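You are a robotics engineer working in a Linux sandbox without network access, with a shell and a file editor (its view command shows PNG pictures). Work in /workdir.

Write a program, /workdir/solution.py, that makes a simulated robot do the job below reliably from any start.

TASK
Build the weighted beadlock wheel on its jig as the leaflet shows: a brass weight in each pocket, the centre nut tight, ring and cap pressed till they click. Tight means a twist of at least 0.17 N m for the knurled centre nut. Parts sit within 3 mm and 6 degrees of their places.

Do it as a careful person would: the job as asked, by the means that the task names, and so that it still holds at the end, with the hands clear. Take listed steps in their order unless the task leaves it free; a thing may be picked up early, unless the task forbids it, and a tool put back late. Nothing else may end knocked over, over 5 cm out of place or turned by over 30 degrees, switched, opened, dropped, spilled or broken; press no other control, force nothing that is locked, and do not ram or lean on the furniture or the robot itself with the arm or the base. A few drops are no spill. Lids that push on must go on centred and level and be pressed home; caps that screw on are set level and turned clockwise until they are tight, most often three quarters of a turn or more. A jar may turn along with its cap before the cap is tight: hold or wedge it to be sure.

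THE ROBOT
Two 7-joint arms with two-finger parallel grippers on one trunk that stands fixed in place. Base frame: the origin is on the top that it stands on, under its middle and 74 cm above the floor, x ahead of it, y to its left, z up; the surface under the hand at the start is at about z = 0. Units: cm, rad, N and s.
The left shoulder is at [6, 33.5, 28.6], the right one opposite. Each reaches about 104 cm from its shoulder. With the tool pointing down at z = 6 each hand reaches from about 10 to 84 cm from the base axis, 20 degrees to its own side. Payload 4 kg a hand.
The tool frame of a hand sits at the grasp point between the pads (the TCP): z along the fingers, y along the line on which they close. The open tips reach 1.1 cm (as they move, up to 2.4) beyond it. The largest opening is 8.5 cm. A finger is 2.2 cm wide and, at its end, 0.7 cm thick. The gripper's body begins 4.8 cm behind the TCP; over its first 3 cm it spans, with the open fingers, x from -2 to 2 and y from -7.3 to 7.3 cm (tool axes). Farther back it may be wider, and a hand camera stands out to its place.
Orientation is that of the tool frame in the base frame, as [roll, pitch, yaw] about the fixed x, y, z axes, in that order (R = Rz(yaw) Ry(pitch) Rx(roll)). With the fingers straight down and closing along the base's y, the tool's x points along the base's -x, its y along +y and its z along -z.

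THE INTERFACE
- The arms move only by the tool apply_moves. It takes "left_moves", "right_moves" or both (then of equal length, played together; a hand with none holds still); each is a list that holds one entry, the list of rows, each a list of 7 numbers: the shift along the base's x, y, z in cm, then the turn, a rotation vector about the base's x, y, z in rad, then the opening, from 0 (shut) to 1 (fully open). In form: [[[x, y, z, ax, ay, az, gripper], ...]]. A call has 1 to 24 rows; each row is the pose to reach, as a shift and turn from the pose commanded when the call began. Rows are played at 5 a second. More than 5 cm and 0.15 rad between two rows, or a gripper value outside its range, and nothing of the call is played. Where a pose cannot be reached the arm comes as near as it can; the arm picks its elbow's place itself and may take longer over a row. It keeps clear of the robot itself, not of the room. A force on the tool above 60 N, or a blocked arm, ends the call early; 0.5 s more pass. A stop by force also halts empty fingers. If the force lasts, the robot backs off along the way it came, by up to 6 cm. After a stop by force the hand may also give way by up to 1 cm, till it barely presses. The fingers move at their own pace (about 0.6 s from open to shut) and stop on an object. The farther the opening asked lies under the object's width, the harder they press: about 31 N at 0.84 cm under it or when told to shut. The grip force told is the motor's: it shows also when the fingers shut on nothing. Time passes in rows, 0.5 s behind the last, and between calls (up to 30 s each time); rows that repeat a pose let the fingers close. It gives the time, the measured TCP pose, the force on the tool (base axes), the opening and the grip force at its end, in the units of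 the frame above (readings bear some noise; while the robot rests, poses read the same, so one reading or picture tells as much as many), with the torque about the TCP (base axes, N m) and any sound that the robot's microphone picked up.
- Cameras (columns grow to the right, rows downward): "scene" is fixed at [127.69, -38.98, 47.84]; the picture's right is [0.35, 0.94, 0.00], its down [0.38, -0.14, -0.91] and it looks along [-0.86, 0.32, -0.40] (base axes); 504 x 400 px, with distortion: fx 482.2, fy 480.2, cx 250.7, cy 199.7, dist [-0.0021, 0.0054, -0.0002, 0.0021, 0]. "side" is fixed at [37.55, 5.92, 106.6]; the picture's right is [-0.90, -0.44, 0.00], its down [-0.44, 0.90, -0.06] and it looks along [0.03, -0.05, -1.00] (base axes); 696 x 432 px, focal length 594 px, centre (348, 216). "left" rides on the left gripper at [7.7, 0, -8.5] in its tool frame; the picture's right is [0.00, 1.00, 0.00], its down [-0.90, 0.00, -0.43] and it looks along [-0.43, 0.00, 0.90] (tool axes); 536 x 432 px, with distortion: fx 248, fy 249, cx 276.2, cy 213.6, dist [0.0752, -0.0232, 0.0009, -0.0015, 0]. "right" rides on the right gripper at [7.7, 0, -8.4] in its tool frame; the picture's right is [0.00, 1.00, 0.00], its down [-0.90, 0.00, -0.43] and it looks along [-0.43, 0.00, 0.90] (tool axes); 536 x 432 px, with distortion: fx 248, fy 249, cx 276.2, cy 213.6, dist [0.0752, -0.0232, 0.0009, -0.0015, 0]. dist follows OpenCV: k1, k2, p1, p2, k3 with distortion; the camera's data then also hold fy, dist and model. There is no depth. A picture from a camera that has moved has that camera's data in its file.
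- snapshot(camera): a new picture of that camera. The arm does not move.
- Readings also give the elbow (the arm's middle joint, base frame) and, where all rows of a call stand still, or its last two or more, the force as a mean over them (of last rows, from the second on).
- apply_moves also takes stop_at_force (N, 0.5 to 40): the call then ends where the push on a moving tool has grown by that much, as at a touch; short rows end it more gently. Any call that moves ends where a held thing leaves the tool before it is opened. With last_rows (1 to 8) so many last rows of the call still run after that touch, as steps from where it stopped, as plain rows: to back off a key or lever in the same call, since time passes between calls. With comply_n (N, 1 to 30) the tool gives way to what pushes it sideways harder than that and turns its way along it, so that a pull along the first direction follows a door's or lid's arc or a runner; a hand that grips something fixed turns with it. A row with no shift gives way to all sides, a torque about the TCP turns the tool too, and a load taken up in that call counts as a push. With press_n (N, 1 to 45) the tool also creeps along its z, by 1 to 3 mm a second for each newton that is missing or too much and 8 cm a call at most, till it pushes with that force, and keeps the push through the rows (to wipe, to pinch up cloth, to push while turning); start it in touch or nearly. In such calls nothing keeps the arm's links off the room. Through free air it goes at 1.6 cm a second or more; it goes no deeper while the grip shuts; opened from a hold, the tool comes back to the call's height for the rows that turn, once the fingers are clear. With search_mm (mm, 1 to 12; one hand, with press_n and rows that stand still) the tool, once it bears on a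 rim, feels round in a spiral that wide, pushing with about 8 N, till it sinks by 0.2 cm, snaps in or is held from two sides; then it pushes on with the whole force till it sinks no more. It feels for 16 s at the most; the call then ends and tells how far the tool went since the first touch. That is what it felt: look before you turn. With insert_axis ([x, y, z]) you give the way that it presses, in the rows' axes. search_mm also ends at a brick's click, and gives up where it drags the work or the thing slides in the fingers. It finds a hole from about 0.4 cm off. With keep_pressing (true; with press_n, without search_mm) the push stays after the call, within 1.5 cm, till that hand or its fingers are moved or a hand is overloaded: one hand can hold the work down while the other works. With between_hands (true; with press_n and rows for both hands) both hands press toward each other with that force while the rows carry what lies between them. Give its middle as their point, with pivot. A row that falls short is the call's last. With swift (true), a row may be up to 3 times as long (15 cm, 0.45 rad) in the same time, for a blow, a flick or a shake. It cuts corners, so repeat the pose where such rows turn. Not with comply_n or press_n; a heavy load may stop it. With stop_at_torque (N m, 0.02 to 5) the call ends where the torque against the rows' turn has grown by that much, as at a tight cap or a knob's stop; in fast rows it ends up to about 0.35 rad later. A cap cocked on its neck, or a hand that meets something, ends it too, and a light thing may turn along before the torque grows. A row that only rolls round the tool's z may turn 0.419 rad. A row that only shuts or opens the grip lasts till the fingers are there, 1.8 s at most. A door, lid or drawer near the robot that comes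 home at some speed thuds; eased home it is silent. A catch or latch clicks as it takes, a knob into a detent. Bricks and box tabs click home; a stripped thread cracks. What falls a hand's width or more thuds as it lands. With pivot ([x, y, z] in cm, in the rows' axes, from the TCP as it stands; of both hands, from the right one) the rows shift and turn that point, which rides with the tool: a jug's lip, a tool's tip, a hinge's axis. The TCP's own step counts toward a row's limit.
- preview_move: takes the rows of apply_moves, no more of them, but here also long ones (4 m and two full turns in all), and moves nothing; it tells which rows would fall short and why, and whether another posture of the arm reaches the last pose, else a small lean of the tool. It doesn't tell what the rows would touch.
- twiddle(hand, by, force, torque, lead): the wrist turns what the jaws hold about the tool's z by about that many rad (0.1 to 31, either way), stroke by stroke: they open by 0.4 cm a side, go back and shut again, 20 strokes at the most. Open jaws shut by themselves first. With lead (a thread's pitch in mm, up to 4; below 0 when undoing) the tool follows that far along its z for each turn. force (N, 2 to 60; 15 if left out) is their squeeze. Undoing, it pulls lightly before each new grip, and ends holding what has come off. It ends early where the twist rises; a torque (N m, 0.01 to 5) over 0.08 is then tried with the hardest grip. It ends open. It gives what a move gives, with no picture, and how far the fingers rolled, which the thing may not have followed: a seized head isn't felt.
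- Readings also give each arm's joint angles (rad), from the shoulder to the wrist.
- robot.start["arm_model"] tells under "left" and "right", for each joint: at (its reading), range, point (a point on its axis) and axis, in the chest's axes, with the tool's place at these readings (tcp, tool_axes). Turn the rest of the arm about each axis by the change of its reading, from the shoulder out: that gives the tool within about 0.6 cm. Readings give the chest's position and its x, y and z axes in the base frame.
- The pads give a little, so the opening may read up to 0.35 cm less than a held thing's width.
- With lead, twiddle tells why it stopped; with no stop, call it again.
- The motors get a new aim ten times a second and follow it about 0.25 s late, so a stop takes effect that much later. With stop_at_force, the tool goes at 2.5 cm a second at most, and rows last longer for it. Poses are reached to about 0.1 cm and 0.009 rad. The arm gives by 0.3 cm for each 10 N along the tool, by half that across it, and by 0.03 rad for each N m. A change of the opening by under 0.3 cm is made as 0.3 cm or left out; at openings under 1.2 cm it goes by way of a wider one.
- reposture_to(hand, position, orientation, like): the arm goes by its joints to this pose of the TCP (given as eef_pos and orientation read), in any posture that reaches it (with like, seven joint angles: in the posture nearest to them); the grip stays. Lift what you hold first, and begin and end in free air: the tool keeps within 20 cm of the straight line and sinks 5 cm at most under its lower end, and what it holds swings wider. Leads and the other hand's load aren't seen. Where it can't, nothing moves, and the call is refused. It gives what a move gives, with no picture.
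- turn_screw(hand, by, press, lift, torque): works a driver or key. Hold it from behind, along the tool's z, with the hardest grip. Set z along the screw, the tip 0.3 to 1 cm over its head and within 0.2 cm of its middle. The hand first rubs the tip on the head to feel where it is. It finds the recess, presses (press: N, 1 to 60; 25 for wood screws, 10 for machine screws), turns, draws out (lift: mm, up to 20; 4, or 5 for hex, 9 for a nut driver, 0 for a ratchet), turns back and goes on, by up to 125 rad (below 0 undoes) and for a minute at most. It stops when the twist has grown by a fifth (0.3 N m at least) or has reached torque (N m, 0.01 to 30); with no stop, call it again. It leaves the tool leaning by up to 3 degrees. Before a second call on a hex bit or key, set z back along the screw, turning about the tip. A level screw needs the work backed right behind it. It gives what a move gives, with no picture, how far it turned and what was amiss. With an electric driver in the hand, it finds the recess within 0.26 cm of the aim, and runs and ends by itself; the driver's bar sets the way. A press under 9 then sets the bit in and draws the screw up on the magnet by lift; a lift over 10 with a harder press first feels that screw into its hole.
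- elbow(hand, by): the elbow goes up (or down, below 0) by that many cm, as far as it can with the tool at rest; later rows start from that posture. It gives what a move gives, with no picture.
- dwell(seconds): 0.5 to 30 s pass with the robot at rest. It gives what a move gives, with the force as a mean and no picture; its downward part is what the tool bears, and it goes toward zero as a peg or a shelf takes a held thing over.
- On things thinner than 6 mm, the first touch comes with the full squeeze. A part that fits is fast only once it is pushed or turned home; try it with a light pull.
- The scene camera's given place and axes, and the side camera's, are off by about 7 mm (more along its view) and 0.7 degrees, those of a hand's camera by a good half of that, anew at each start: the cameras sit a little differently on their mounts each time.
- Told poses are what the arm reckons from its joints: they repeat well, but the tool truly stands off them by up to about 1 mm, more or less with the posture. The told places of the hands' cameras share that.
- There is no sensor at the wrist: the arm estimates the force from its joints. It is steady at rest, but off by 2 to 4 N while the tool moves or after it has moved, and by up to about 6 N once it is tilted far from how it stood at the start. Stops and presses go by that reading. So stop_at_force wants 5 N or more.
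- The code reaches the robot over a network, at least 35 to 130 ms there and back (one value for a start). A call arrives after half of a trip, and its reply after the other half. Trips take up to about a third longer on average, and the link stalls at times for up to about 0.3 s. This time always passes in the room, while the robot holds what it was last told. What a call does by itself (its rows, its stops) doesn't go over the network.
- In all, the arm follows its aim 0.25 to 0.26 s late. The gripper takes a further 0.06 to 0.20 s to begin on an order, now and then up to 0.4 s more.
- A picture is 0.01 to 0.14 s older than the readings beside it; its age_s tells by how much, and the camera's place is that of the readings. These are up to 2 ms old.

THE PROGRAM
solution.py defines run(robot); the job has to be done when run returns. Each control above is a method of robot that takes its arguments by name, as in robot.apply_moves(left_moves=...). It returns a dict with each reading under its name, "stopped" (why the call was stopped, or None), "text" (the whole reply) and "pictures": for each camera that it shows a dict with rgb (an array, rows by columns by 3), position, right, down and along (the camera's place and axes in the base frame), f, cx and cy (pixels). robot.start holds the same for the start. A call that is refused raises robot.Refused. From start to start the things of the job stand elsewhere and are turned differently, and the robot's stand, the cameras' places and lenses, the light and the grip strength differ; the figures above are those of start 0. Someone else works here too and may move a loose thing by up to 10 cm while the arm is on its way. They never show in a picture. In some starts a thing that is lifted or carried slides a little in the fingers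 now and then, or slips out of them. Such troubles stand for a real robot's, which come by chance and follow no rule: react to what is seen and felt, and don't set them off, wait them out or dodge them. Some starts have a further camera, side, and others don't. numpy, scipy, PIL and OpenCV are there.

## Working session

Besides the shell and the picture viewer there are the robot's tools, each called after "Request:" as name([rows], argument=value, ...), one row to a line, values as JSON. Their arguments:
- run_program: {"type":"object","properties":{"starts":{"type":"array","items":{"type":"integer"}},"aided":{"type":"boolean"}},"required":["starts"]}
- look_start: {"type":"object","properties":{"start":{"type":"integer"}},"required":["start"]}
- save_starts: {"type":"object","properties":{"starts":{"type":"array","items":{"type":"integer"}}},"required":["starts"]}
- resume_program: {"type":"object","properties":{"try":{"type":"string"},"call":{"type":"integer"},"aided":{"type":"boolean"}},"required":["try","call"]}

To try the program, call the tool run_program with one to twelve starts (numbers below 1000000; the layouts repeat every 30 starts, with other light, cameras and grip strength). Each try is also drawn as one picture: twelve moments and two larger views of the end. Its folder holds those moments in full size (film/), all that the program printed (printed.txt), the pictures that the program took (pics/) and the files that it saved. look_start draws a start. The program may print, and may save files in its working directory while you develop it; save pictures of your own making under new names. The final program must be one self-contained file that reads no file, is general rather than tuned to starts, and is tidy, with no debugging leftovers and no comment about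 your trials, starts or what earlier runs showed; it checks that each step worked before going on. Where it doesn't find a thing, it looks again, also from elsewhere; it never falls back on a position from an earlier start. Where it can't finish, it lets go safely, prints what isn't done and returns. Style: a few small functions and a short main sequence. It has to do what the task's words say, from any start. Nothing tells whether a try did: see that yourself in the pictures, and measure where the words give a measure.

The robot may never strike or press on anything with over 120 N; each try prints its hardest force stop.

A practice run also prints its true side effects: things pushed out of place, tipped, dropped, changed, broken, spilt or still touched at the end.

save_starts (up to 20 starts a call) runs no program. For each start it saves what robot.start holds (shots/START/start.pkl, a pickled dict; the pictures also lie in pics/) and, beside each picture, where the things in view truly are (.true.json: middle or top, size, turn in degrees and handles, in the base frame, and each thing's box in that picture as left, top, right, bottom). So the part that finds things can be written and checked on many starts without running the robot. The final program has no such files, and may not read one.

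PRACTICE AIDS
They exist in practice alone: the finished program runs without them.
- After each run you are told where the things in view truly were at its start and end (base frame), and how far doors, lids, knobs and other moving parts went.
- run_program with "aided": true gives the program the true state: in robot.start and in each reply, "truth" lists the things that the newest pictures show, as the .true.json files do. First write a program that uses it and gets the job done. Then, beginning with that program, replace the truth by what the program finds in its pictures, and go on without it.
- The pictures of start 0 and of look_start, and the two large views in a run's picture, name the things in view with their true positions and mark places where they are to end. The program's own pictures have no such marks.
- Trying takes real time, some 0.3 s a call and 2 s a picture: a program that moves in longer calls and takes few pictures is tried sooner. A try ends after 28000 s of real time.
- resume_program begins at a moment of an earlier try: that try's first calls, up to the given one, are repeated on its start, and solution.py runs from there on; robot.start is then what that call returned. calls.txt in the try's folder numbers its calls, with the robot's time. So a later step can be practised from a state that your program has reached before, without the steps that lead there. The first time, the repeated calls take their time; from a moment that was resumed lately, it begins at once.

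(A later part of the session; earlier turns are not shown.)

```bash
cd /workdir; cat > tr.py <<'E'
import json,glob,pickle
def truth(s):
    T={}
    out=[]
    for f in glob.glob(f'shots/{s}/pics/*.true.json'):
        for t in json.load(open(f))['things']:
            k=(t['name'],tuple(t['centre']))
            T[k]=t
    return sorted(T.values(),key=lambda t:t['name'])
if __name__=='__main__':
  for s in range(30):
    d=pickle.load(open(f'shots/{s}/start.pkl','rb'))
    print('==',s,list(d['pictures']),d['left_eef_pos'],d['right_eef_pos'], d['pictures']['scene']['position'])
    print('; '.join(f"{t['name'].split()[-1] if 'rim' not in t['name'] else t['name'].split()[-2]} {t['centre']}"+(f" {t['size']}" if t['name']!='brass weight' else '')+(f" T{t['tilt']}" if t['tilt'] else '') for t in truth(s)))
E
python3 tr.py
```

```text
== 0 ['scene', 'right', 'left', 'side'] [41.96, 18.77, 28.66] [43.15, -15.92, 30.32] [127.69 -38.98  47.84]
ring [68.4, 7.5, 2.5] [5.7, 5.7, 0.5]; disc [65.4, -4.1, 0.4] [5.0, 5.0, 0.7]; weight [33.1, -18.5, 1.1]; weight [22.1, 0.6, 1.1]; weight [40.6, 5.1, 1.1]; weight [37.1, -12.2, 1.1]; weight [9.4, -0.5, 1.1]; weight [48.1, -3.6, 1.9]; hub [52.6, 4.6, 3.9] [2.4, 2.4, 7.8]; cap [84.7, 5.8, 0.6] [2.3, 2.3, 1.1]; inner [32.1, -28.4, 0.9] [5.7, 5.7, 1.8]; nut [64.4, -10.4, 0.8] [2.4, 2.4, 1.5]; leaflet [55.8, 25.5, 13.3] [42.0, 19.3, 26.5]; plate [50.5, -19.6, 0.6] [4.6, 4.6, 1.1]; outer [56.8, -4.8, 0.6] [5.7, 5.7, 1.2]; tyre [22.0, 17.3, 1.9] [10.8, 10.8, 3.8]
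== 1 ['scene', 'right', 'left', 'side'] [45.8, 4.18, 25.36] [37.45, -26.7, 33.09] [29.65 72.06 38.65]
ring [35.1, -40.5, 2.5] [5.7, 5.7, 0.5]; disc [21.8, -9.6, 0.4] [5.0, 5.0, 0.7]; weight [26.1, 17.3, 1.1]; weight [11.2, 2.7, 1.1]; weight [35.6, -6.9, 1.1]; weight [41.1, -4.0, 1.1]; weight [43.9, -7.5, 1.1]; weight [43.8, -29.3, 1.1]; hub [27.5, -23.0, 3.9] [2.4, 2.4, 7.8]; cap [19.4, -42.4, 0.6] [2.3, 2.3, 1.1]; inner [38.3, -21.7, 0.9] [5.7, 5.7, 1.8]; nut [22.5, -24.1, 0.8] [2.4, 2.4, 1.5]; leaflet [60.0, -15.1, 13.3] [42.0, 19.3, 26.5]; plate [31.2, 21.7, 0.6] [4.6, 4.6, 1.1]; outer [26.7, -54.8, 0.6] [5.7, 5.7, 1.2]; tyre [46.9, 19.4, 1.9] [10.8, 10.8, 3.8]
== 2 ['scene', 'right', 'left', 'side'] [46.13, 28.72, 27.3] [44.66, -10.97, 32.86] [11.64 86.59 36.67]
ring [37.1, -15.4, 2.5] [5.7, 5.7, 0.5]; disc [15.3, -3.5, 0.4] [5.0, 5.0, 0.7]; weight [41.3, 7.7, 1.1]; weight [16.2, 4.5, 1.1]; weight [16.8, 10.0, 1.1]; weight [27.6, -9.7, 1.1]; weight [35.4, 15.8, 1.1]; weight [28.0, 40.6, 1.1]; hub [43.3, 19.2, 3.9] [2.4, 2.4, 7.8]; cap [25.6, -32.1, 0.6] [2.3, 2.3, 1.1]; inner [14.2, 23.9, 0.9] [5.7, 5.7, 1.8]; nut [30.0, 1.1, 0.8] [2.4, 2.4, 1.5]; leaflet [57.4, 2.2, 13.3] [42.0, 19.3, 26.5]; plate [35.8, 8.3, 0.6] [4.6, 4.6, 1.1]; outer [15.6, -20.7, 0.6] [5.7, 5.7, 1.2]; tyre [43.9, 34.3, 1.9] [10.8, 10.8, 3.8]
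== 3 ['scene', 'right', 'left', 'side'] [44.5, 11.59, 31.28] [47.95, -25.68, 30.41] [ 35.44 -77.1   47.53]
ring [33.3, -16.0, 2.5] [5.7, 5.7, 0.5]; disc [20.4, -14.8, 0.4] [5.0, 5.0, 0.7]; weight [22.6, 1.1, 1.9]; weight [8.6, 14.0, 1.1]; weight [10.5, -8.7, 1.1]; weight [13.7, -4.6, 1.1]; weight [6.9, 5.5, 1.1]; weight [13.6, 7.9, 1.1]; hub [26.8, -32.2, 3.9] [2.4, 2.4, 7.8]; cap [26.3, -8.4, 0.6] [2.3, 2.3, 1.1]; inner [31.8, 9.4, 0.9] [5.7, 5.7, 1.8]; nut [17.3, -21.4, 0.8] [2.4, 2.4, 1.5]; leaflet [50.2, -3.2, 13.3] [42.0, 19.3, 26.5]; plate [4.3, 23.7, 0.6] [4.6, 4.6, 1.1]; outer [31.1, -26.0, 0.6] [5.7, 5.7, 1.2]; tyre [28.2, 33.1, 1.9] [10.8, 10.8, 3.8]
== 4 ['scene', 'right', 'left', 'side'] [49.71, 21.95, 26.06] [44.71, -10.87, 32.25] [ 25.96 -81.31  31.15]
ring [40.3, -24.3, 2.5] [5.7, 5.7, 0.5]; disc [28.4, -25.6, 0.4] [5.0, 5.0, 0.7]; weight [40.3, -8.3, 1.1]; weight [34.7, 8.0, 1.1]; weight [17.7, 34.0, 1.1]; weight [7.0, 13.0, 1.1]; weight [46.2, 18.6, 1.1]; weight [45.7, 3.0, 1.1]; hub [31.4, -3.2, 4.7] [2.4, 2.4, 7.8]; cap [38.9, 3.0, 0.6] [2.3, 2.3, 1.1]; inner [20.6, -8.4, 0.9] [5.7, 5.7, 1.8]; nut [21.5, -25.5, 0.8] [2.4, 2.4, 1.5]; leaflet [62.7, -0.1, 13.3] [42.0, 19.3, 26.5]; plate [15.9, 18.7, 0.6] [4.6, 4.6, 1.1]; outer [20.3, 1.7, 0.6] [5.7, 5.7, 1.2]; tyre [39.0, 37.2, 1.9] [10.8, 10.8, 3.8]
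== 5 ['scene', 'right', 'left', 'side'] [42.98, 16.32, 30.54] [50.16, -21.0, 29.95] [ -8.94 106.94  44.1 ]
ring [38.0, -30.4, 2.5] [5.7, 5.7, 0.5]; disc [38.3, -8.6, 0.4] [5.0, 5.0, 0.7]; weight [33.9, 2.6, 1.1]; weight [16.3, 21.0, 1.1]; weight [46.6, 10.2, 1.1]; weight [30.0, -7.2, 1.9]; weight [29.0, -14.1, 1.1]; weight [49.7, 15.6, 1.1]; hub [44.0, -2.9, 3.9] [2.4, 2.4, 7.8]; cap [19.1, -14.8, 0.6] [2.3, 2.3, 1.1]; inner [17.2, 14.6, 0.9] [5.7, 5.7, 1.8]; nut [44.7, -8.9, 0.8] [2.4, 2.4, 1.5]; leaflet [63.7, -2.3, 13.3] [42.0, 19.3, 26.5]; plate [45.8, 4.0, 0.6] [4.6, 4.6, 1.1]; outer [18.7, -7.4, 0.6] [5.7, 5.7, 1.2]; tyre [41.4, 26.2, 1.9] [10.8, 10.8, 3.8]
== 6 ['scene', 'right', 'left', 'side'] [36.45, 9.33, 34.84] [35.73, -28.94, 33.65] [  6.92 -96.54  40.74]
ring [27.7, -31.1, 2.5] [5.7, 5.7, 0.5]; disc [22.1, -47.2, 0.4] [5.0, 5.0, 0.7]; weight [26.4, -7.4, 1.9]; weight [15.7, 0.3, 1.1]; weight [33.4, 9.1, 1.1]; weight [26.4, -13.2, 1.9]; weight [16.1, -15.8, 1.1]; weight [10.6, 6.0, 1.1]; hub [32.9, -3.4, 3.9] [2.4, 2.4, 7.8]; cap [37.5, -27.8, 0.6] [2.3, 2.3, 1.1]; inner [14.2, -8.9, 0.9] [5.7, 5.7, 1.8]; nut [36.3, -49.7, 0.8] [2.4, 2.4, 1.5]; plate [36.2, -10.5, 0.6] [4.6, 4.6, 1.1]; rest [28.7, -27.0, 1.1] [15.6, 4.8, 2.2]; outer [4.2, -13.8, 0.6] [5.7, 5.7, 1.2]; tyre [37.0, 24.7, 1.9] [10.8, 10.8, 3.8]
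== 7 ['scene', 'right', 'left', 'side'] [42.6, 17.28, 29.11] [43.61, -14.59, 27.02] [29.95 80.62 40.65]
ring [29.4, -24.3, 2.5] [5.7, 5.7, 0.5]; disc [21.3, -42.0, 0.4] [5.0, 5.0, 0.7]; weight [24.5, 31.9, 1.1]; weight [20.6, 35.1, 1.1]; weight [7.1, 8.9, 1.1]; weight [35.0, -19.0, 1.1]; weight [11.7, -2.7, 1.1]; weight [7.2, 1.5, 1.1]; hub [11.8, 3.2, 3.9] [2.4, 2.4, 7.8]; cap [34.9, -36.7, 0.6] [2.3, 2.3, 1.1]; inner [32.4, -1.7, 0.9] [5.7, 5.7, 1.8]; nut [18.0, -30.9, 0.8] [2.4, 2.4, 1.5]; leaflet [51.1, -0.8, 13.3] [42.0, 19.3, 26.5]; plate [32.8, 11.2, 0.6] [4.6, 4.6, 1.1]; outer [8.5, -20.1, 0.6] [5.7, 5.7, 1.2]; tyre [31.1, 21.2, 1.9] [10.8, 10.8, 3.8]
== 8 ['scene', 'right', 'left', 'side'] [45.59, 29.69, 24.81] [44.28, -12.52, 25.59] [ 6.58 97.71 44.13]
ring [40.1, -16.4, 2.5] [5.7, 5.7, 0.5]; disc [10.1, -20.4, 0.4] [5.0, 5.0, 0.7]; weight [24.7, 44.5, 1.1]; weight [39.9, 2.4, 1.1]; weight [32.7, 27.6, 1.1]; weight [34.9, -1.1, 1.1]; weight [23.9, 24.3, 1.1]; weight [33.0, 20.9, 1.1]; hub [51.6, -23.8, 3.9] [2.4, 2.4, 7.8]; cap [47.4, -13.6, 0.6] [2.3, 2.3, 1.1]; inner [35.0, 46.1, 0.9] [5.7, 5.7, 1.8]; nut [26.4, -12.3, 0.8] [2.4, 2.4, 1.5]; plate [17.6, 41.0, 0.6] [4.6, 4.6, 1.1]; rest [39.4, -12.3, 1.1] [15.6, 4.8, 2.2]; outer [26.2, 2.7, 0.6] [5.7, 5.7, 1.2]; tyre [41.9, 30.5, 1.9] [10.8, 10.8, 3.8]
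== 9 ['scene', 'right', 'left', 'side'] [42.68, 17.04, 26.07] [48.59, -24.32, 30.9] [19.27 84.31 39.4 ]
ring [33.4, -17.6, 2.5] [5.7, 5.7, 0.5]; disc [17.7, -4.3, 0.4] [5.0, 5.0, 0.7]; weight [43.4, 24.8, 1.1]; weight [43.6, -8.1, 1.1]; weight [26.2, -11.2, 1.1]; weight [17.6, -2.4, 1.8]; weight [19.4, 10.7, 1.1]; weight [31.2, -26.5, 1.1]; hub [18.1, -30.0, 3.9] [2.4, 2.4, 7.8]; cap [27.3, -5.4, 0.6] [2.3, 2.3, 1.1]; inner [43.9, 1.6, 0.9] [5.7, 5.7, 1.8]; nut [49.4, -24.3, 0.8] [2.4, 2.4, 1.5]; leaflet [62.5, 9.1, 13.3] [42.0, 19.3, 26.5]; plate [25.0, 5.3, 0.6] [4.6, 4.6, 1.1]; outer [30.0, -32.4, 0.6] [5.7, 5.7, 1.2]; tyre [28.6, 30.9, 1.9] [10.8, 10.8, 3.8]
== 10 ['scene', 'right', 'left', 'side'] [40.72, 21.33, 35.45] [43.15, -15.99, 34.93] [112.67 -41.81  37.65]
ring [66.4, 9.6, 2.5] [5.7, 5.7, 0.5]; disc [45.3, -27.6, 0.4] [5.0, 5.0, 0.7]; weight [18.0, -2.3, 1.1]; weight [47.6, -13.9, 1.1]; weight [38.9, -19.4, 1.1]; weight [48.7, -7.1, 1.9]; weight [24.1, 4.6, 1.1]; weight [26.4, -14.4, 1.1]; hub [39.4, 12.0, 3.9] [2.4, 2.4, 7.8]; cap [68.6, -23.8, 0.6] [2.3, 2.3, 1.1]; inner [40.8, 2.1, 0.9] [5.7, 5.7, 1.8]; nut [62.1, -7.2, 0.8] [2.4, 2.4, 1.5]; leaflet [52.8, 27.3, 13.3] [42.0, 19.3, 26.5]; plate [16.1, -9.0, 0.6] [4.6, 4.6, 1.1]; outer [61.7, -0.7, 0.6] [5.7, 5.7, 1.2]; tyre [14.1, 14.9, 1.9] [10.8, 10.8, 3.8]
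== 11 ['scene', 'right', 'left', 'side'] [43.25, 15.68, 24.85] [49.12, -23.24, 32.13] [63.94 75.38 42.93]
ring [39.0, -21.2, 2.5] [5.7, 5.7, 0.5]; disc [39.8, -29.9, 0.4] [5.0, 5.0, 0.7]; weight [47.3, -2.4, 1.1]; weight [14.7, 2.2, 1.1]; weight [21.8, -6.8, 1.1]; weight [53.0, 16.7, 1.1]; weight [31.8, 6.1, 0.5] T90; weight [43.5, 21.7, 1.1]; hub [18.2, -21.4, 3.9] [2.4, 2.4, 7.8]; cap [20.9, -15.8, 0.6] [2.3, 2.3, 1.1]; inner [41.2, 14.4, 0.9] [5.7, 5.7, 1.8]; nut [23.5, -29.0, 0.8] [2.4, 2.4, 1.5]; plate [20.1, 13.6, 0.6] [4.6, 4.6, 1.1]; outer [41.1, -0.4, 0.6] [5.7, 5.7, 1.2]; tyre [44.8, 30.4, 1.9] [10.8, 10.8, 3.8]; block [29.2, 16.0, 0.6] [11.2, 7.6, 1.2]
== 12 ['scene', 'right', 'left', 'side'] [46.53, 28.09, 28.97] [43.16, -15.82, 34.09] [-2.29 83.36 44.42]
ring [42.9, -16.7, 2.5] [5.7, 5.7, 0.5]; disc [23.1, -8.1, 0.4] [5.0, 5.0, 0.7]; weight [23.4, 8.8, 1.1]; weight [15.1, 10.4, 1.1]; weight [20.9, 19.2, 1.1]; weight [40.9, 9.7, 1.1]; weight [32.4, 39.2, 1.1]; weight [31.8, 2.0, 1.9]; hub [29.5, -9.7, 3.9] [2.4, 2.4, 7.8]; cap [43.9, -36.1, 0.6] [2.3, 2.3, 1.1]; inner [21.4, 1.7, 0.9] [5.7, 5.7, 1.8]; nut [28.6, -16.7, 0.8] [2.4, 2.4, 1.5]; plate [41.2, 18.9, 0.6] [4.6, 4.6, 1.1]; rest [43.2, -12.6, 1.1] [15.6, 4.8, 2.2]; outer [21.2, -32.3, 0.6] [5.7, 5.7, 1.2]; tyre [37.5, 28.6, 1.9] [10.8, 10.8, 3.8]
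== 13 ['scene', 'right', 'left', 'side'] [45.16, 8.7, 27.63] [44.37, -36.94, 31.6] [ 16.75 -94.64  39.65]
ring [43.4, -35.0, 2.5] [5.7, 5.7, 0.5]; disc [30.2, -20.4, 0.4] [5.0, 5.0, 0.7]; weight [38.5, -4.2, 1.1]; weight [22.5, -6.1, 1.1]; weight [23.6, -12.7, 1.1]; weight [41.6, -16.2, 1.1]; weight [42.7, 4.9, 1.1]; weight [52.5, 3.2, 1.1]; hub [37.5, -17.7, 3.9] [2.4, 2.4, 7.8]; cap [21.6, -48.0, 0.6] [2.3, 2.3, 1.1]; inner [14.4, 17.6, 0.9] [5.7, 5.7, 1.8]; nut [19.8, -32.8, 0.8] [2.4, 2.4, 1.5]; plate [35.0, 22.7, 0.6] [4.6, 4.6, 1.1]; rest [41.5, -31.2, 1.1] [15.6, 4.8, 2.2]; outer [13.7, -10.7, 0.6] [5.7, 5.7, 1.2]; tyre [55.2, 19.6, 1.9] [10.8, 10.8, 3.8]
== 14 ['scene', 'right', 'left', 'side'] [45.51, 6.54, 28.37] [47.58, -41.52, 27.41] [ 12.2  -90.95  51.25]
ring [37.5, -32.0, 2.5] [5.7, 5.7, 0.5]; disc [47.9, -41.9, 0.4] [5.0, 5.0, 0.7]; weight [30.1, -24.6, 1.1]; weight [26.8, -2.6, 1.1]; weight [16.8, 14.4, 1.1]; weight [35.0, -2.9, 1.1]; weight [19.5, -22.6, 1.1]; weight [25.1, 19.5, 1.1]; hub [41.7, -15.9, 3.9] [2.4, 2.4, 7.8]; cap [37.6, -47.4, 0.6] [2.3, 2.3, 1.1]; inner [39.2, -8.5, 0.9] [5.7, 5.7, 1.8]; nut [21.9, -42.7, 0.8] [2.4, 2.4, 1.5]; leaflet [61.4, -10.1, 13.3] [42.0, 19.3, 26.5]; plate [11.5, -3.5, 0.6] [4.6, 4.6, 1.1]; outer [24.9, -15.7, 0.6] [5.7, 5.7, 1.2]; tyre [48.5, 22.2, 1.9] [10.8, 10.8, 3.8]
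== 15 ['scene', 'right', 'left', 'side'] [53.75, 8.4, 29.88] [47.57, -46.25, 31.01] [62.09 74.64 35.35]
ring [39.1, -31.1, 2.5] [5.7, 5.7, 0.5]; disc [15.6, -5.9, 0.4] [5.0, 5.0, 0.7]; weight [29.2, -18.2, 1.1]; weight [19.1, -13.4, 1.1]; weight [16.3, 22.4, 1.1]; weight [36.8, -1.3, 1.1]; weight [27.9, -8.8, 1.9]; weight [27.2, 19.3, 1.1]; hub [27.7, -28.9, 3.9] [2.4, 2.4, 7.8]; cap [24.8, -4.0, 0.6] [2.3, 2.3, 1.1]; inner [42.0, -8.9, 0.9] [5.7, 5.7, 1.8]; nut [22.5, -23.3, 0.8] [2.4, 2.4, 1.5]; leaflet [60.5, -15.7, 13.3] [42.0, 19.3, 26.5]; plate [12.8, 4.5, 0.6] [4.6, 4.6, 1.1]; outer [36.2, -49.1, 0.6] [5.7, 5.7, 1.2]; tyre [39.2, 27.7, 1.9] [10.8, 10.8, 3.8]
== 16 ['scene', 'right', 'left', 'side'] [52.8, 38.09, 24.5] [45.49, -6.91, 26.08] [56.42 87.48 38.16]
ring [28.8, -12.0, 2.5] [5.7, 5.7, 0.5]; disc [31.1, -28.2, 0.4] [5.0, 5.0, 0.7]; weight [9.6, 7.1, 1.1]; weight [15.0, -1.1, 1.1]; weight [38.6, -6.2, 1.1]; weight [26.0, 8.5, 1.9]; weight [35.4, 4.2, 1.1]; weight [15.4, 39.3, 1.1]; hub [4.5, -23.6, 3.9] [2.4, 2.4, 7.8]; cap [41.4, 0.4, 0.6] [2.3, 2.3, 1.1]; inner [17.0, 5.4, 0.9] [5.7, 5.7, 1.8]; nut [17.0, -30.8, 0.8] [2.4, 2.4, 1.5]; leaflet [56.2, 4.6, 13.3] [42.0, 19.3, 26.5]; plate [32.3, 20.0, 0.6] [4.6, 4.6, 1.1]; outer [18.8, -22.5, 0.6] [5.7, 5.7, 1.2]; tyre [33.3, 35.2, 1.9] [10.8, 10.8, 3.8]
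== 17 ['scene', 'right', 'left', 'side'] [42.89, 16.44, 33.15] [47.57, -26.26, 33.68] [124.51 -46.06  35.75]
ring [62.0, 7.7, 2.5] [5.7, 5.7, 0.5]; disc [54.2, -8.1, 0.4] [5.0, 5.0, 0.7]; weight [54.7, -7.5, 1.8]; weight [44.7, -1.3, 1.9]; weight [18.3, -18.4, 1.1]; weight [31.0, -12.7, 1.1]; weight [55.6, -21.8, 1.1]; weight [60.9, -10.0, 1.1]; hub [40.0, -15.0, 3.9] [2.4, 2.4, 7.8]; cap [73.1, -11.9, 0.6] [2.3, 2.3, 1.1]; inner [40.4, 8.5, 0.9] [5.7, 5.7, 1.8]; nut [61.0, -17.4, 0.8] [2.4, 2.4, 1.5]; leaflet [43.8, 28.5, 13.3] [42.0, 19.3, 26.5]; plate [9.0, -15.7, 0.6] [4.6, 4.6, 1.1]; outer [75.3, 9.5, 0.6] [5.7, 5.7, 1.2]; tyre [17.5, 7.9, 1.9] [10.8, 10.8, 3.8]
== 18 ['scene', 'right', 'left', 'side'] [43.49, 14.91, 30.16] [48.54, -24.57, 30.46] [14.48 76.09 43.83]
ring [39.9, -27.7, 2.5] [5.7, 5.7, 0.5]; disc [11.4, 2.2, 0.4] [5.0, 5.0, 0.7]; weight [37.7, -0.3, 1.1]; weight [30.8, -21.2, 1.1]; weight [36.3, 4.9, 1.1]; weight [44.6, 4.3, 1.1]; weight [37.4, 9.2, 1.1]; weight [40.8, 5.9, 1.1]; hub [18.3, -3.1, 3.9] [2.4, 2.4, 7.8]; cap [41.2, -10.9, 0.6] [2.3, 2.3, 1.1]; inner [11.6, 16.0, 0.9] [5.7, 5.7, 1.8]; nut [31.4, -44.2, 0.8] [2.4, 2.4, 1.5]; plate [22.6, -10.0, 0.6] [4.6, 4.6, 1.1]; rest [38.9, -23.6, 1.1] [15.6, 4.8, 2.2]; outer [14.4, -19.2, 0.6] [5.7, 5.7, 1.2]; tyre [39.6, 24.3, 1.9] [10.8, 10.8, 3.8]
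== 19 ['scene', 'right', 'left', 'side'] [49.5, 38.45, 33.58] [44.07, -13.19, 32.66] [11.8  90.92 34.48]
ring [44.3, -17.1, 2.5] [5.7, 5.7, 0.5]; disc [17.7, 4.2, 0.4] [5.0, 5.0, 0.7]; weight [53.4, 27.4, 1.1]; weight [19.6, 33.8, 1.1]; weight [40.5, -2.8, 1.1]; weight [37.9, 6.5, 1.1]; weight [41.7, 14.0, 1.1]; weight [14.1, 16.5, 1.1]; hub [19.3, -5.2, 3.9] [2.4, 2.4, 7.8]; cap [33.4, -15.4, 0.6] [2.3, 2.3, 1.1]; inner [15.5, -15.4, 0.9] [5.7, 5.7, 1.8]; nut [39.7, -31.5, 0.8] [2.4, 2.4, 1.5]; plate [9.2, 10.4, 0.6] [4.6, 4.6, 1.1]; rest [44.0, -12.9, 1.1] [15.6, 4.8, 2.2]; outer [32.2, -7.4, 0.6] [5.7, 5.7, 1.2]; tyre [39.0, 26.8, 1.9] [10.8, 10.8, 3.8]
== 20 ['scene', 'right', 'left', 'side'] [41.84, 18.98, 27.84] [48.14, -25.24, 29.36] [59.45 84.61 41.87]
ring [41.2, -9.0, 2.5] [5.7, 5.7, 0.5]; disc [50.5, -29.7, 0.4] [5.0, 5.0, 0.7]; weight [29.7, -12.1, 1.1]; weight [28.7, -1.9, 1.9]; weight [41.9, 20.0, 1.1]; weight [50.7, 23.3, 1.1]; weight [45.6, 5.9, 1.1]; weight [33.1, -8.8, 1.1]; hub [43.9, -39.9, 3.9] [2.4, 2.4, 7.8]; cap [15.7, -17.5, 0.6] [2.3, 2.3, 1.1]; inner [17.7, 39.3, 0.9] [5.7, 5.7, 1.8]; nut [24.7, -8.6, 0.8] [2.4, 2.4, 1.5]; plate [24.2, 26.9, 0.6] [4.6, 4.6, 1.1]; outer [12.7, -2.6, 0.6] [5.7, 5.7, 1.2]; tyre [37.8, 32.0, 1.9] [10.8, 10.8, 3.8]; block [29.2, 16.0, 0.6] [11.2, 7.6, 1.2]
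== 21 ['scene', 'right', 'left', 'side'] [45.5, 6.25, 26.18] [46.34, -28.44, 35.01] [35.02 83.32 31.79]
ring [28.7, -29.7, 2.5] [5.7, 5.7, 0.5]; disc [36.9, -7.2, 0.4] [5.0, 5.0, 0.7]; weight [23.6, -1.0, 1.9]; weight [30.7, 0.2, 1.1]; weight [40.4, 15.2, 1.1]; weight [17.7, -19.1, 1.1]; weight [6.4, 10.5, 1.1]; weight [26.3, 21.4, 1.1]; hub [31.1, -14.9, 3.9] [2.4, 2.4, 7.8]; cap [36.5, -26.2, 0.6] [2.3, 2.3, 1.1]; inner [37.4, 8.4, 0.9] [5.7, 5.7, 1.8]; nut [16.4, -37.4, 0.8] [2.4, 2.4, 1.5]; leaflet [57.8, -4.7, 13.3] [42.0, 19.3, 26.5]; plate [13.3, 11.8, 0.6] [4.6, 4.6, 1.1]; outer [2.2, -19.2, 0.6] [5.7, 5.7, 1.2]; tyre [37.7, 29.9, 1.9] [10.8, 10.8, 3.8]
== 22 ['scene', 'right', 'left', 'side'] [36.36, 9.68, 34.93] [37.97, -26.02, 34.79] [  8.41 -85.81  39.07]
ring [38.1, -22.3, 2.5] [5.7, 5.7, 0.5]; disc [29.6, -8.4, 0.4] [5.0, 5.0, 0.7]; weight [40.0, 13.3, 1.1]; weight [37.2, 4.0, 1.1]; weight [38.4, 8.3, 1.1]; weight [23.1, -15.1, 1.1]; weight [21.2, 3.2, 1.1]; weight [29.8, -7.7, 1.8]; hub [18.1, -33.5, 3.9] [2.4, 2.4, 7.8]; cap [45.1, -9.7, 0.6] [2.3, 2.3, 1.1]; inner [51.4, 27.7, 0.9] [5.7, 5.7, 1.8]; nut [10.2, -15.1, 0.8] [2.4, 2.4, 1.5]; plate [18.4, 16.8, 0.6] [4.6, 4.6, 1.1]; rest [37.8, -18.1, 1.1] [15.6, 4.8, 2.2]; outer [41.0, -1.9, 0.6] [5.7, 5.7, 1.2]; tyre [26.8, 33.6, 1.9] [10.8, 10.8, 3.8]
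== 23 ['scene', 'right', 'left', 'side'] [45.17, -8.87, 27.59] [45.93, -52.81, 27.45] [63.75 60.71 51.86]
ring [38.5, -42.2, 2.5] [5.7, 5.7, 0.5]; disc [37.8, -51.0, 0.4] [5.0, 5.0, 0.7]; weight [12.2, -17.5, 1.1]; weight [24.3, -21.6, 1.1]; weight [42.8, 5.7, 1.1]; weight [32.9, -26.7, 1.1]; weight [30.2, -12.9, 1.1]; weight [44.2, -26.6, 1.1]; hub [25.9, -16.7, 3.9] [2.4, 2.4, 7.8]; cap [27.7, -44.8, 0.6] [2.3, 2.3, 1.1]; inner [42.1, -13.9, 0.9] [5.7, 5.7, 1.8]; nut [24.7, -52.4, 0.8] [2.4, 2.4, 1.5]; leaflet [59.8, -19.5, 13.3] [42.0, 19.3, 26.5]; plate [18.3, -4.2, 0.6] [4.6, 4.6, 1.1]; outer [19.1, -14.1, 0.6] [5.7, 5.7, 1.2]; tyre [15.0, 18.7, 1.9] [10.8, 10.8, 3.8]
== 24 ['scene', 'right', 'left', 'side'] [54.3, -1.84, 33.44] [46.66, -54.44, 25.46] [51.65 64.31 40.86]
ring [28.5, -34.8, 2.5] [5.7, 5.7, 0.5]; disc [14.6, -23.1, 0.4] [5.0, 5.0, 0.7]; weight [22.3, -25.7, 1.1]; weight [21.4, -8.3, 0.5] T90; weight [6.7, 17.7, 1.1]; weight [17.0, 16.0, 1.1]; weight [30.8, -19.0, 1.1]; weight [5.7, -4.5, 1.1]; hub [34.4, -45.4, 3.9] [2.4, 2.4, 7.8]; cap [4.8, -20.4, 0.6] [2.3, 2.3, 1.1]; inner [28.5, -3.9, 0.9] [5.7, 5.7, 1.8]; nut [15.8, -40.1, 0.8] [2.4, 2.4, 1.5]; leaflet [51.0, -10.8, 13.3] [42.0, 19.3, 26.5]; plate [13.0, -14.1, 0.6] [4.6, 4.6, 1.1]; outer [30.1, -54.5, 0.6] [5.7, 5.7, 1.2]; tyre [26.9, 15.9, 1.9] [10.8, 10.8, 3.8]
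== 25 ['scene', 'right', 'left', 'side'] [36.22, 10.4, 35.03] [37.97, -25.95, 35.24] [56.79 73.59 44.52]
ring [37.2, -26.1, 2.5] [5.7, 5.7, 0.5]; disc [20.1, -10.6, 0.4] [5.0, 5.0, 0.7]; weight [26.0, -18.6, 1.1]; weight [31.1, 17.9, 1.1]; weight [35.0, 2.9, 1.1]; weight [22.8, 32.1, 1.1]; weight [39.8, 13.5, 1.1]; weight [20.3, -9.2, 1.8]; hub [24.1, -31.3, 3.9] [2.4, 2.4, 7.8]; cap [28.3, 0.9, 0.6] [2.3, 2.3, 1.1]; inner [15.7, 0.1, 0.9] [5.7, 5.7, 1.8]; nut [30.7, -9.2, 0.8] [2.4, 2.4, 1.5]; plate [16.2, 28.9, 0.6] [4.6, 4.6, 1.1]; rest [37.2, -21.9, 1.1] [15.6, 4.8, 2.2]; outer [8.1, -43.5, 0.6] [5.7, 5.7, 1.2]; tyre [35.0, 29.9, 1.9] [10.8, 10.8, 3.8]
== 26 ['scene', 'right', 'left', 'side'] [43.31, 15.29, 35.42] [49.26, -23.03, 25.16] [46.42 86.87 46.09]
ring [39.2, -21.1, 2.5] [5.7, 5.7, 0.5]; disc [40.5, 9.6, 0.4] [5.0, 5.0, 0.7]; weight [14.8, -4.2, 1.1]; weight [40.9, -4.3, 1.1]; weight [27.0, -11.9, 1.1]; weight [20.9, 21.2, 1.1]; weight [22.3, -10.9, 1.1]; weight [35.0, 30.8, 1.1]; hub [43.8, -31.3, 3.9] [2.4, 2.4, 7.8]; cap [45.2, -9.3, 0.6] [2.3, 2.3, 1.1]; inner [18.5, 2.5, 0.9] [5.7, 5.7, 1.8]; nut [31.2, -9.2, 0.8] [2.4, 2.4, 1.5]; leaflet [60.2, -4.5, 13.3] [42.0, 19.3, 26.5]; plate [41.1, 25.8, 0.6] [4.6, 4.6, 1.1]; outer [24.3, -22.5, 0.6] [5.7, 5.7, 1.2]; tyre [26.2, 36.1, 1.9] [10.8, 10.8, 3.8]
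== 27 ['scene', 'right', 'left', 'side'] [51.03, 36.49, 26.41] [44.57, -11.45, 32.49] [ 52.06 -73.37  36.31]
ring [41.0, -22.6, 2.5] [5.7, 5.7, 0.5]; disc [29.6, -20.3, 0.4] [5.0, 5.0, 0.7]; weight [21.7, 2.8, 1.1]; weight [23.1, 7.3, 1.1]; weight [16.4, -15.0, 1.1]; weight [5.7, 10.4, 1.1]; weight [47.3, 2.3, 1.1]; weight [21.4, 33.8, 1.1]; hub [37.3, -4.6, 3.9] [2.4, 2.4, 7.8]; cap [16.9, -23.5, 0.6] [2.3, 2.3, 1.1]; inner [41.4, 17.3, 0.9] [5.7, 5.7, 1.8]; nut [5.9, -21.2, 0.8] [2.4, 2.4, 1.5]; leaflet [61.5, 12.2, 13.3] [42.0, 19.3, 26.5]; plate [40.1, 8.3, 0.6] [4.6, 4.6, 1.1]; outer [26.1, -7.1, 0.6] [5.7, 5.7, 1.2]; tyre [37.9, 36.3, 1.9] [10.8, 10.8, 3.8]
== 28 ['scene', 'right', 'left', 'side'] [45.58, 29.65, 30.72] [44.63, -11.11, 29.63] [ 52.84 -77.29  48.58]
ring [35.0, -35.0, 2.5] [5.7, 5.7, 0.5]; disc [13.8, -20.9, 0.4] [5.0, 5.0, 0.7]; weight [24.6, 21.7, 1.1]; weight [29.7, -11.0, 1.9]; weight [32.2, 2.2, 1.1]; weight [14.9, 20.6, 1.1]; weight [17.0, -0.4, 1.1]; weight [31.9, 22.1, 1.1]; hub [35.6, -4.7, 3.9] [2.4, 2.4, 7.8]; cap [26.7, -3.8, 0.6] [2.3, 2.3, 1.1]; inner [36.6, -13.6, 0.9] [5.7, 5.7, 1.8]; nut [20.2, -33.8, 0.8] [2.4, 2.4, 1.5]; leaflet [55.2, -8.5, 13.3] [42.0, 19.3, 26.5]; plate [12.9, 8.3, 0.6] [4.6, 4.6, 1.1]; outer [25.5, -23.8, 0.6] [5.7, 5.7, 1.2]; tyre [33.0, 30.0, 1.9] [10.8, 10.8, 3.8]
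== 29 ['scene', 'right', 'left', 'side'] [45.35, 7.88, 31.87] [46.12, -28.76, 25.12] [ 14.24 -89.49  55.7 ]
ring [41.4, -19.7, 2.5] [5.7, 5.7, 0.5]; disc [25.0, 4.8, 0.4] [5.0, 5.0, 0.7]; weight [33.2, -0.2, 1.9]; weight [30.1, -8.1, 1.1]; weight [22.3, 11.4, 1.1]; weight [40.6, -2.2, 1.1]; weight [30.3, 3.2, 1.9]; weight [36.5, 15.5, 1.1]; hub [26.6, -41.5, 3.9] [2.4, 2.4, 7.8]; cap [18.2, -11.5, 0.6] [2.3, 2.3, 1.1]; inner [41.2, 4.9, 0.9] [5.7, 5.7, 1.8]; nut [32.3, -13.7, 0.8] [2.4, 2.4, 1.5]; plate [15.0, 24.3, 0.6] [4.6, 4.6, 1.1]; rest [40.9, -15.5, 1.1] [15.6, 4.8, 2.2]; outer [38.8, -35.9, 0.6] [5.7, 5.7, 1.2]; tyre [45.1, 28.7, 1.9] [10.8, 10.8, 3.8]
```

```bash
cd /workdir; python3 -c "
import pickle,cv2,numpy as np
ims=[]
for s in range(12):
    d=pickle.load(open(f'shots/{s}/start.pkl','rb'))
    im=d['pictures']['scene']['rgb'][:,:,::-1]
    ims.append(cv2.resize(im,(504,400)))
cv2.imwrite('pics/m.png',np.vstack([np.hstack(ims[i*4:i*4+4]) for i in range(3)]))
"
```

```text
(no output)
```

View /workdir/pics/m.png

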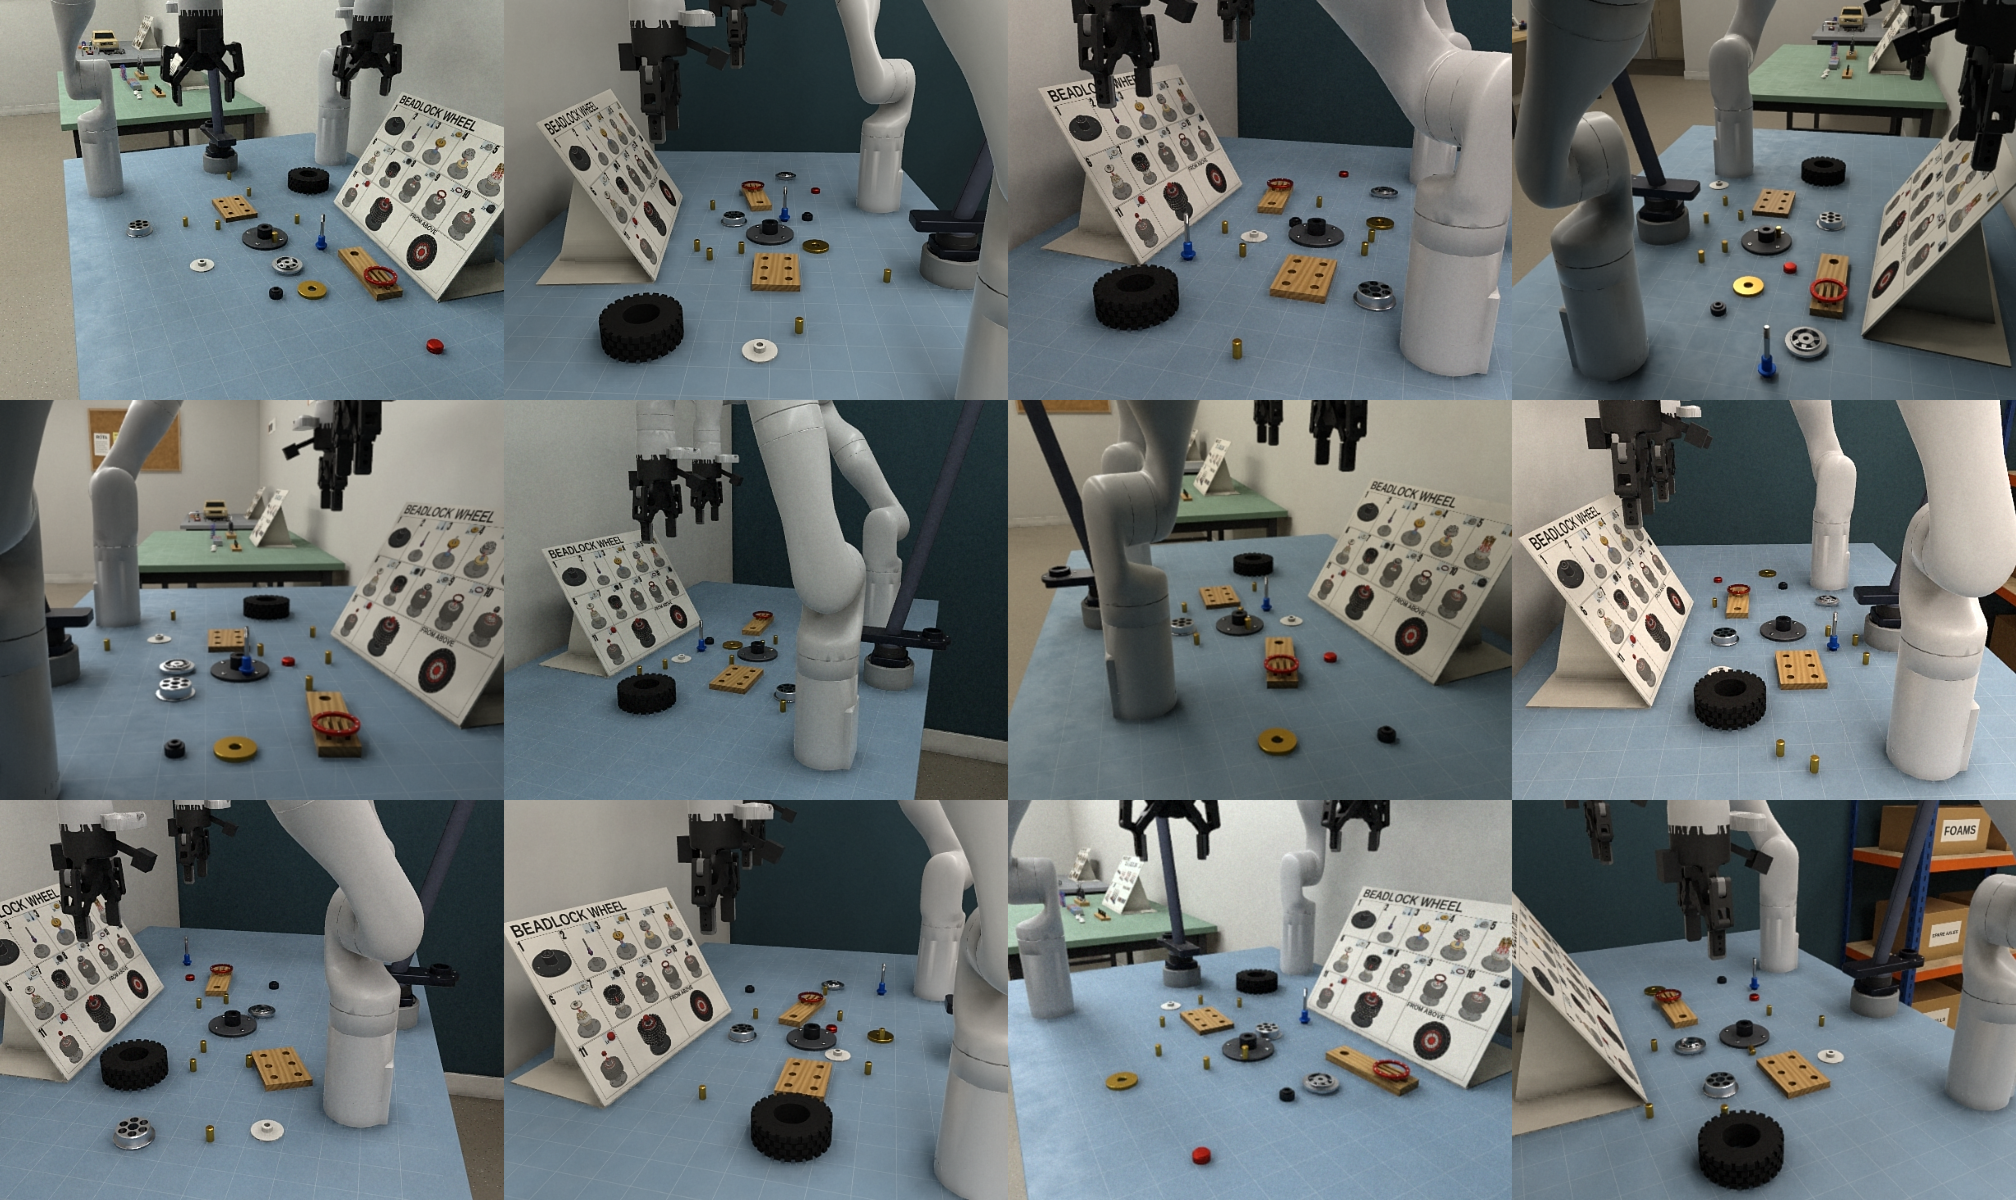

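```bash
cd /workdir; cat > lib0.py <<'E'
import numpy as np, cv2, pickle
from scipy.spatial.transform import Rotation as Rot
DOWN=np.diag([-1.,1,-1])
def Rz(a): return Rot.from_euler('z',a).as_matrix()
def Ry(a): return Rot.from_euler('y',a).as_matrix()
def Rx(a): return Rot.from_euler('x',a).as_matrix()
class Arm:
    def __init__(s,robot,hand):
        s.r=robot; s.h=hand; s.last=robot.start; s.g=s.last[hand+'_opening']/8.5; s.g=min(1,s.g); s.sync()
    def meas(s):
        return np.array(s.last[s.h+'_eef_pos']),Rot.from_euler('xyz',s.last[s.h+'_orientation']).as_matrix()
    def sync(s): s.p,s.R=s.meas()
    def go(s,p=None,R=None,g=None,step=4.,rs=0.13,hold=0,**k):
        p=s.p if p is None else np.array(p,float); R=s.R if R is None else R; g=s.g if g is None else g
        while True:
            d=p-s.p; rv=Rot.from_matrix(R@s.R.T).as_rotvec()
            n=max(1,int(np.ceil(max(np.linalg.norm(d)/step,np.linalg.norm(rv)/rs))))
            m=min(n,24-hold)
            rows=[[*(d*(i+1)/n),*(rv*(i+1)/n),g] for i in range(m)]
            if m==n: rows+=[rows[-1]]*hold
            s.last=s.r.apply_moves(**{s.h+'_moves':[[[float(x) for x in r] for r in rows]]},**k)
            s.g=g
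            if s.last['stopped']:
                print('stopped',s.last['stopped']); s.sync(); return s.last
            s.p=s.p+d*m/n; s.R=Rot.from_rotvec(rv*m/n).as_matrix()@s.R
            if m==n: return s.last
    def snap(s,name=None,cam=None):
        r=s.r.snapshot(camera=cam or s.h); p=r['pictures'][cam or s.h]
        if name:
            pickle.dump((p,{k:v for k,v in r.items() if k!='pictures'}),open(name+'.pkl','wb')); cv2.imwrite(name+'.png',p['rgb'][:,:,::-1])
        return p
CAM=np.array([7.7,0,-8.5]); ALONG=np.array([-0.43,0,0.903])
def view(target,R,dist):
    return np.array(target)-R@(CAM+ALONG*dist)
E
cat > ex1.py <<'E'
def run(robot):
    L=Arm(robot,'left'); A=Arm(robot,'right')
    T={t['name']:t for t in robot.start['truth']}
    print(robot.start['truth'])
    t=T['leaflet']; c=np.array(t['centre']); yaw=np.radians(t['yaw'])
    u=np.array([np.cos(yaw),np.sin(yaw),0]); back=np.array([-np.sin(yaw),np.cos(yaw),0])
    up=back*0.55+np.array([0,0,0.835])
    r=L.go([35,35,35]); print(r['text']); print(r.keys(), r['pictures'].keys())
    R=Rz(yaw+np.pi/2)@Ry(-0.5)@DOWN
    A.go(view(c,R,30),R); A.snap('leaf_all')
    for j,v in enumerate((7,0,-7)):
        for i,a in enumerate((-13,-4.5,4.5,13)):
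            A.go(view(c+u*a+up*(v+2),R,16),R); A.snap(f'leaf_{j}{i}')
    A.go(view(c,R,30),R)
E
cat lib0.py ex1.py > solution.py; grep -A0 -o '"name": "leaflet"[^}]*' shots/4/pics/*.true.json
```

```text
shots/4/pics/000_left.true.json:"name": "leaflet", "centre": [62.7, -0.1, 13.3], "size": [42.0, 19.3, 26.5], "yaw": -81.0, "tilt": 0, "foot_top_z": [0.0, 26.5], "box": [-2, 153, 279, 439]
--
shots/4/pics/000_right.true.json:"name": "leaflet", "centre": [62.7, -0.1, 13.3], "size": [42.0, 19.3, 26.5], "yaw": -81.0, "tilt": 0, "foot_top_z": [0.0, 26.5], "box": [191, 176, 551, 437]
--
shots/4/pics/000_scene.true.json:"name": "leaflet", "centre": [62.7, -0.1, 13.3], "size": [42.0, 19.3, 26.5], "yaw": -81.0, "tilt": 0, "foot_top_z": [0.0, 26.5], "box": [331, 102, 512, 329]
--
shots/4/pics/000_side.true.json:"name": "leaflet", "centre": [62.7, -0.1, 13.3], "size": [42.0, 19.3, 26.5], "yaw": -81.0, "tilt": 0, "foot_top_z": [0.0, 26.5], "box": [333, 16, 494, 133]
```

Request:
run_program(starts=[4], aided=true)

```text
start 4: the program ran to its end; ended at 27 s after 28 calls; force stops 0; side effects: none; picture: runs/004_start4/film.png
truly, at the start (base frame, cm): hex hub middle [31.4, -3.2, 4.7], turned 86.0 degrees; brass disc middle [28.4, -25.6, 0.4], turned 73.0 degrees; inner rim middle [20.6, -8.4, 0.9], turned -152.0 degrees; trail tyre middle [39.0, 37.2, 1.9], turned 101.0 degrees; retaining plate middle [15.9, 18.7, 0.6], turned 97.0 degrees; spoked outer rim middle [20.3, 1.7, 0.6], turned 163.0 degrees; brass weight middle [40.3, -8.3, 1.1], turned -99.0 degrees; brass weight middle [34.7, 8.0, 1.1], turned 78.0 degrees; brass weight middle [17.7, 34.0, 1.1], turned 85.0 degrees; brass weight middle [7.0, 13.0, 1.1], turned -68.0 degrees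; brass weight middle [46.2, 18.6, 1.1], turned -99.0 degrees; brass weight middle [45.7, 3.0, 1.1], turned -29.0 degrees; beadlock ring middle [40.3, -24.3, 2.5], turned -95.0 degrees; knurled centre nut middle [21.5, -25.5, 0.8], turned -16.0 degrees; hub cap middle [38.9, 3.0, 0.6], turned 54.0 degrees; leaflet middle [62.7, -0.1, 13.3], turned -81.0 degrees
truly, at the end (base frame, cm): hex hub middle [31.4, -3.2, 4.7], turned 86.0 degrees; brass disc middle [28.4, -25.6, 0.4], turned 73.0 degrees; inner rim middle [20.6, -8.4, 0.9], turned -152.0 degrees; trail tyre middle [39.0, 37.2, 1.9], turned 101.0 degrees; retaining plate middle [15.9, 18.7, 0.6], turned 97.0 degrees; spoked outer rim middle [20.3, 1.7, 0.6], turned 163.0 degrees; brass weight middle [40.3, -8.3, 1.1], turned -99.0 degrees; brass weight middle [34.7, 8.0, 1.1], turned 78.0 degrees; brass weight middle [17.7, 34.0, 1.1], turned 85.0 degrees; brass weight middle [7.0, 13.0, 1.1], turned -68.0 degrees; brass weight middle [46.2, 18.6, 1.1], turned -99.0 degrees; brass weight middle [45.7, 3.0, 1.1], turned -29.0 degrees; beadlock ring middle [40.3, -24.3, 2.5], turned -95.0 degrees; knurled centre nut middle [21.5, -25.5, 0.8], turned -16.0 degrees; hub cap middle [38.9, 3.0, 0.6], turned 54.0 degrees; leaflet middle [62.7, -0.1, 13.3], turned -81.0 degrees
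0.3, -8.3, 1.1], 'size': [1.1, 1.1, 2.2], 'yaw': -99.0, 'tilt': 0, 'foot_top_z': [0.0, 2.2]}, {'name': 'brass weight', 'centre': [34.7, 8.0, 1.1], 'size': [1.1, 1.1, 2.2], 'yaw': 78.0, 'tilt': 0, 'foot_top_z': [0.0, 2.2]}, {'name': 'brass weight', 'centre': [17.7, 34.0, 1.1], 'size': [1.1, 1.1, 2.2], 'yaw': 85.0, 'tilt': 0, 'foot_top_z': [0.0, 2.2]}, {'name': 'brass weight', 'centre': [7.0, 13.0, 1.1], 'size': [1.1, 1.1, 2.2], 'yaw': -68.0, 'tilt': 0, 'foot_top_z': [0.0, 2.2]}, {'name': 'brass weight', 'centre': [46.2, 18.6, 1.1], 'size': [1.1, 1.1, 2.2], 'yaw': -99.0, 'tilt': 0, 'foot_top_z': [0.0, 2.2]}, {'name': 'brass weight', 'centre': [45.7, 3.0, 1.1], 'size': [1.1, 1.1, 2.2], 'yaw': -29.0, 'tilt': 0, 'foot_top_z': [0.0, 2.2]}, {'name': 'beadlock ring', 'centre': [40.3, -24.3, 2.5], 'size': [5.7, 5.7, 0.5], 'yaw': -95.0, 'tilt': 0, 'foot_top_z': [2.2, 2.7]}, {'name': 'knurled centre nut', 'centre': [21.5, -25.5, 0.8], 'size': [2.4, 2.4, 1.5], 'yaw': -16.0, 'tilt': 0, 'foot_top_z': [0.0, 1.5]}, {'name': 'hub cap', 'centre': [38.9, 3.0, 0.6], 'size': [2.3, 2.3, 1.1], 'yaw': 54.0, 'tilt': 0, 'foot_top_z': [0.0, 1.1]}, {'name': 'leaflet', 'centre': [62.7, -0.1, 13.3], 'size': [42.0, 19.3, 26.5], 'yaw': -81.0, 'tilt': 0, 'foot_top_z': [0.0, 26.5]}]
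time_s: 2.5
left_eef_pos: [35.01, 35.04, 35.01]
left_orientation: [-3.141, 0.002, -3.14]
left_wrist_force: [-0.4, 0.8, -1.5]
left_wrist_torque: [0.1, -0.05, 0.02]
left_opening: 8.52
left_grasp_force: 0.0
left_joint angles: [-1.677, 0.162, -1.758, 1.742, 0.161, 1.431, 3.035]
left_elbow: [4.11, 39.0, 70.2]
right_eef_pos: [44.71, -10.87, 32.24]
right_orientation: [3.141, 0.0, 3.14]
right_wrist_force: [0.1, -0.2, -0.4]
right_wrist_torque: [0.03, 0.01, 0.02]
right_opening: 8.52
right_grasp_force: 0.1
right_joint angles: [0.215, 0.365, -0.447, 1.396, 0.157, 1.414, 2.48]
right_elbow: [20.6, -30.4, 67.99]
left joints allow a turn about the tool's z of: [1.047, -6.283]
chest position: [0.0, -0.01, 28.6]
chest axes: [[1.0, 0.0, 0.0], [0.0, 1.0, 0.0], [0.0, 0.0, 1.0]]
dict_keys(['stopped', 'text', 'time_s', 'left_eef_pos', 'left_orientation', 'left_wrist_force', 'left_wrist_torque', 'left_opening', 'left_grasp_force', 'left_joint angles', 'left_elbow', 'right_eef_pos', 'right_orientation', 'right_wrist_force', 'right_wrist_torque', 'right_opening', 'right_grasp_force', 'right_joint angles', 'right_elbow', "left joints allow a turn about the tool's z of", 'chest position', 'chest axes', 'truth', 'pictures']) dict_keys([])
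```

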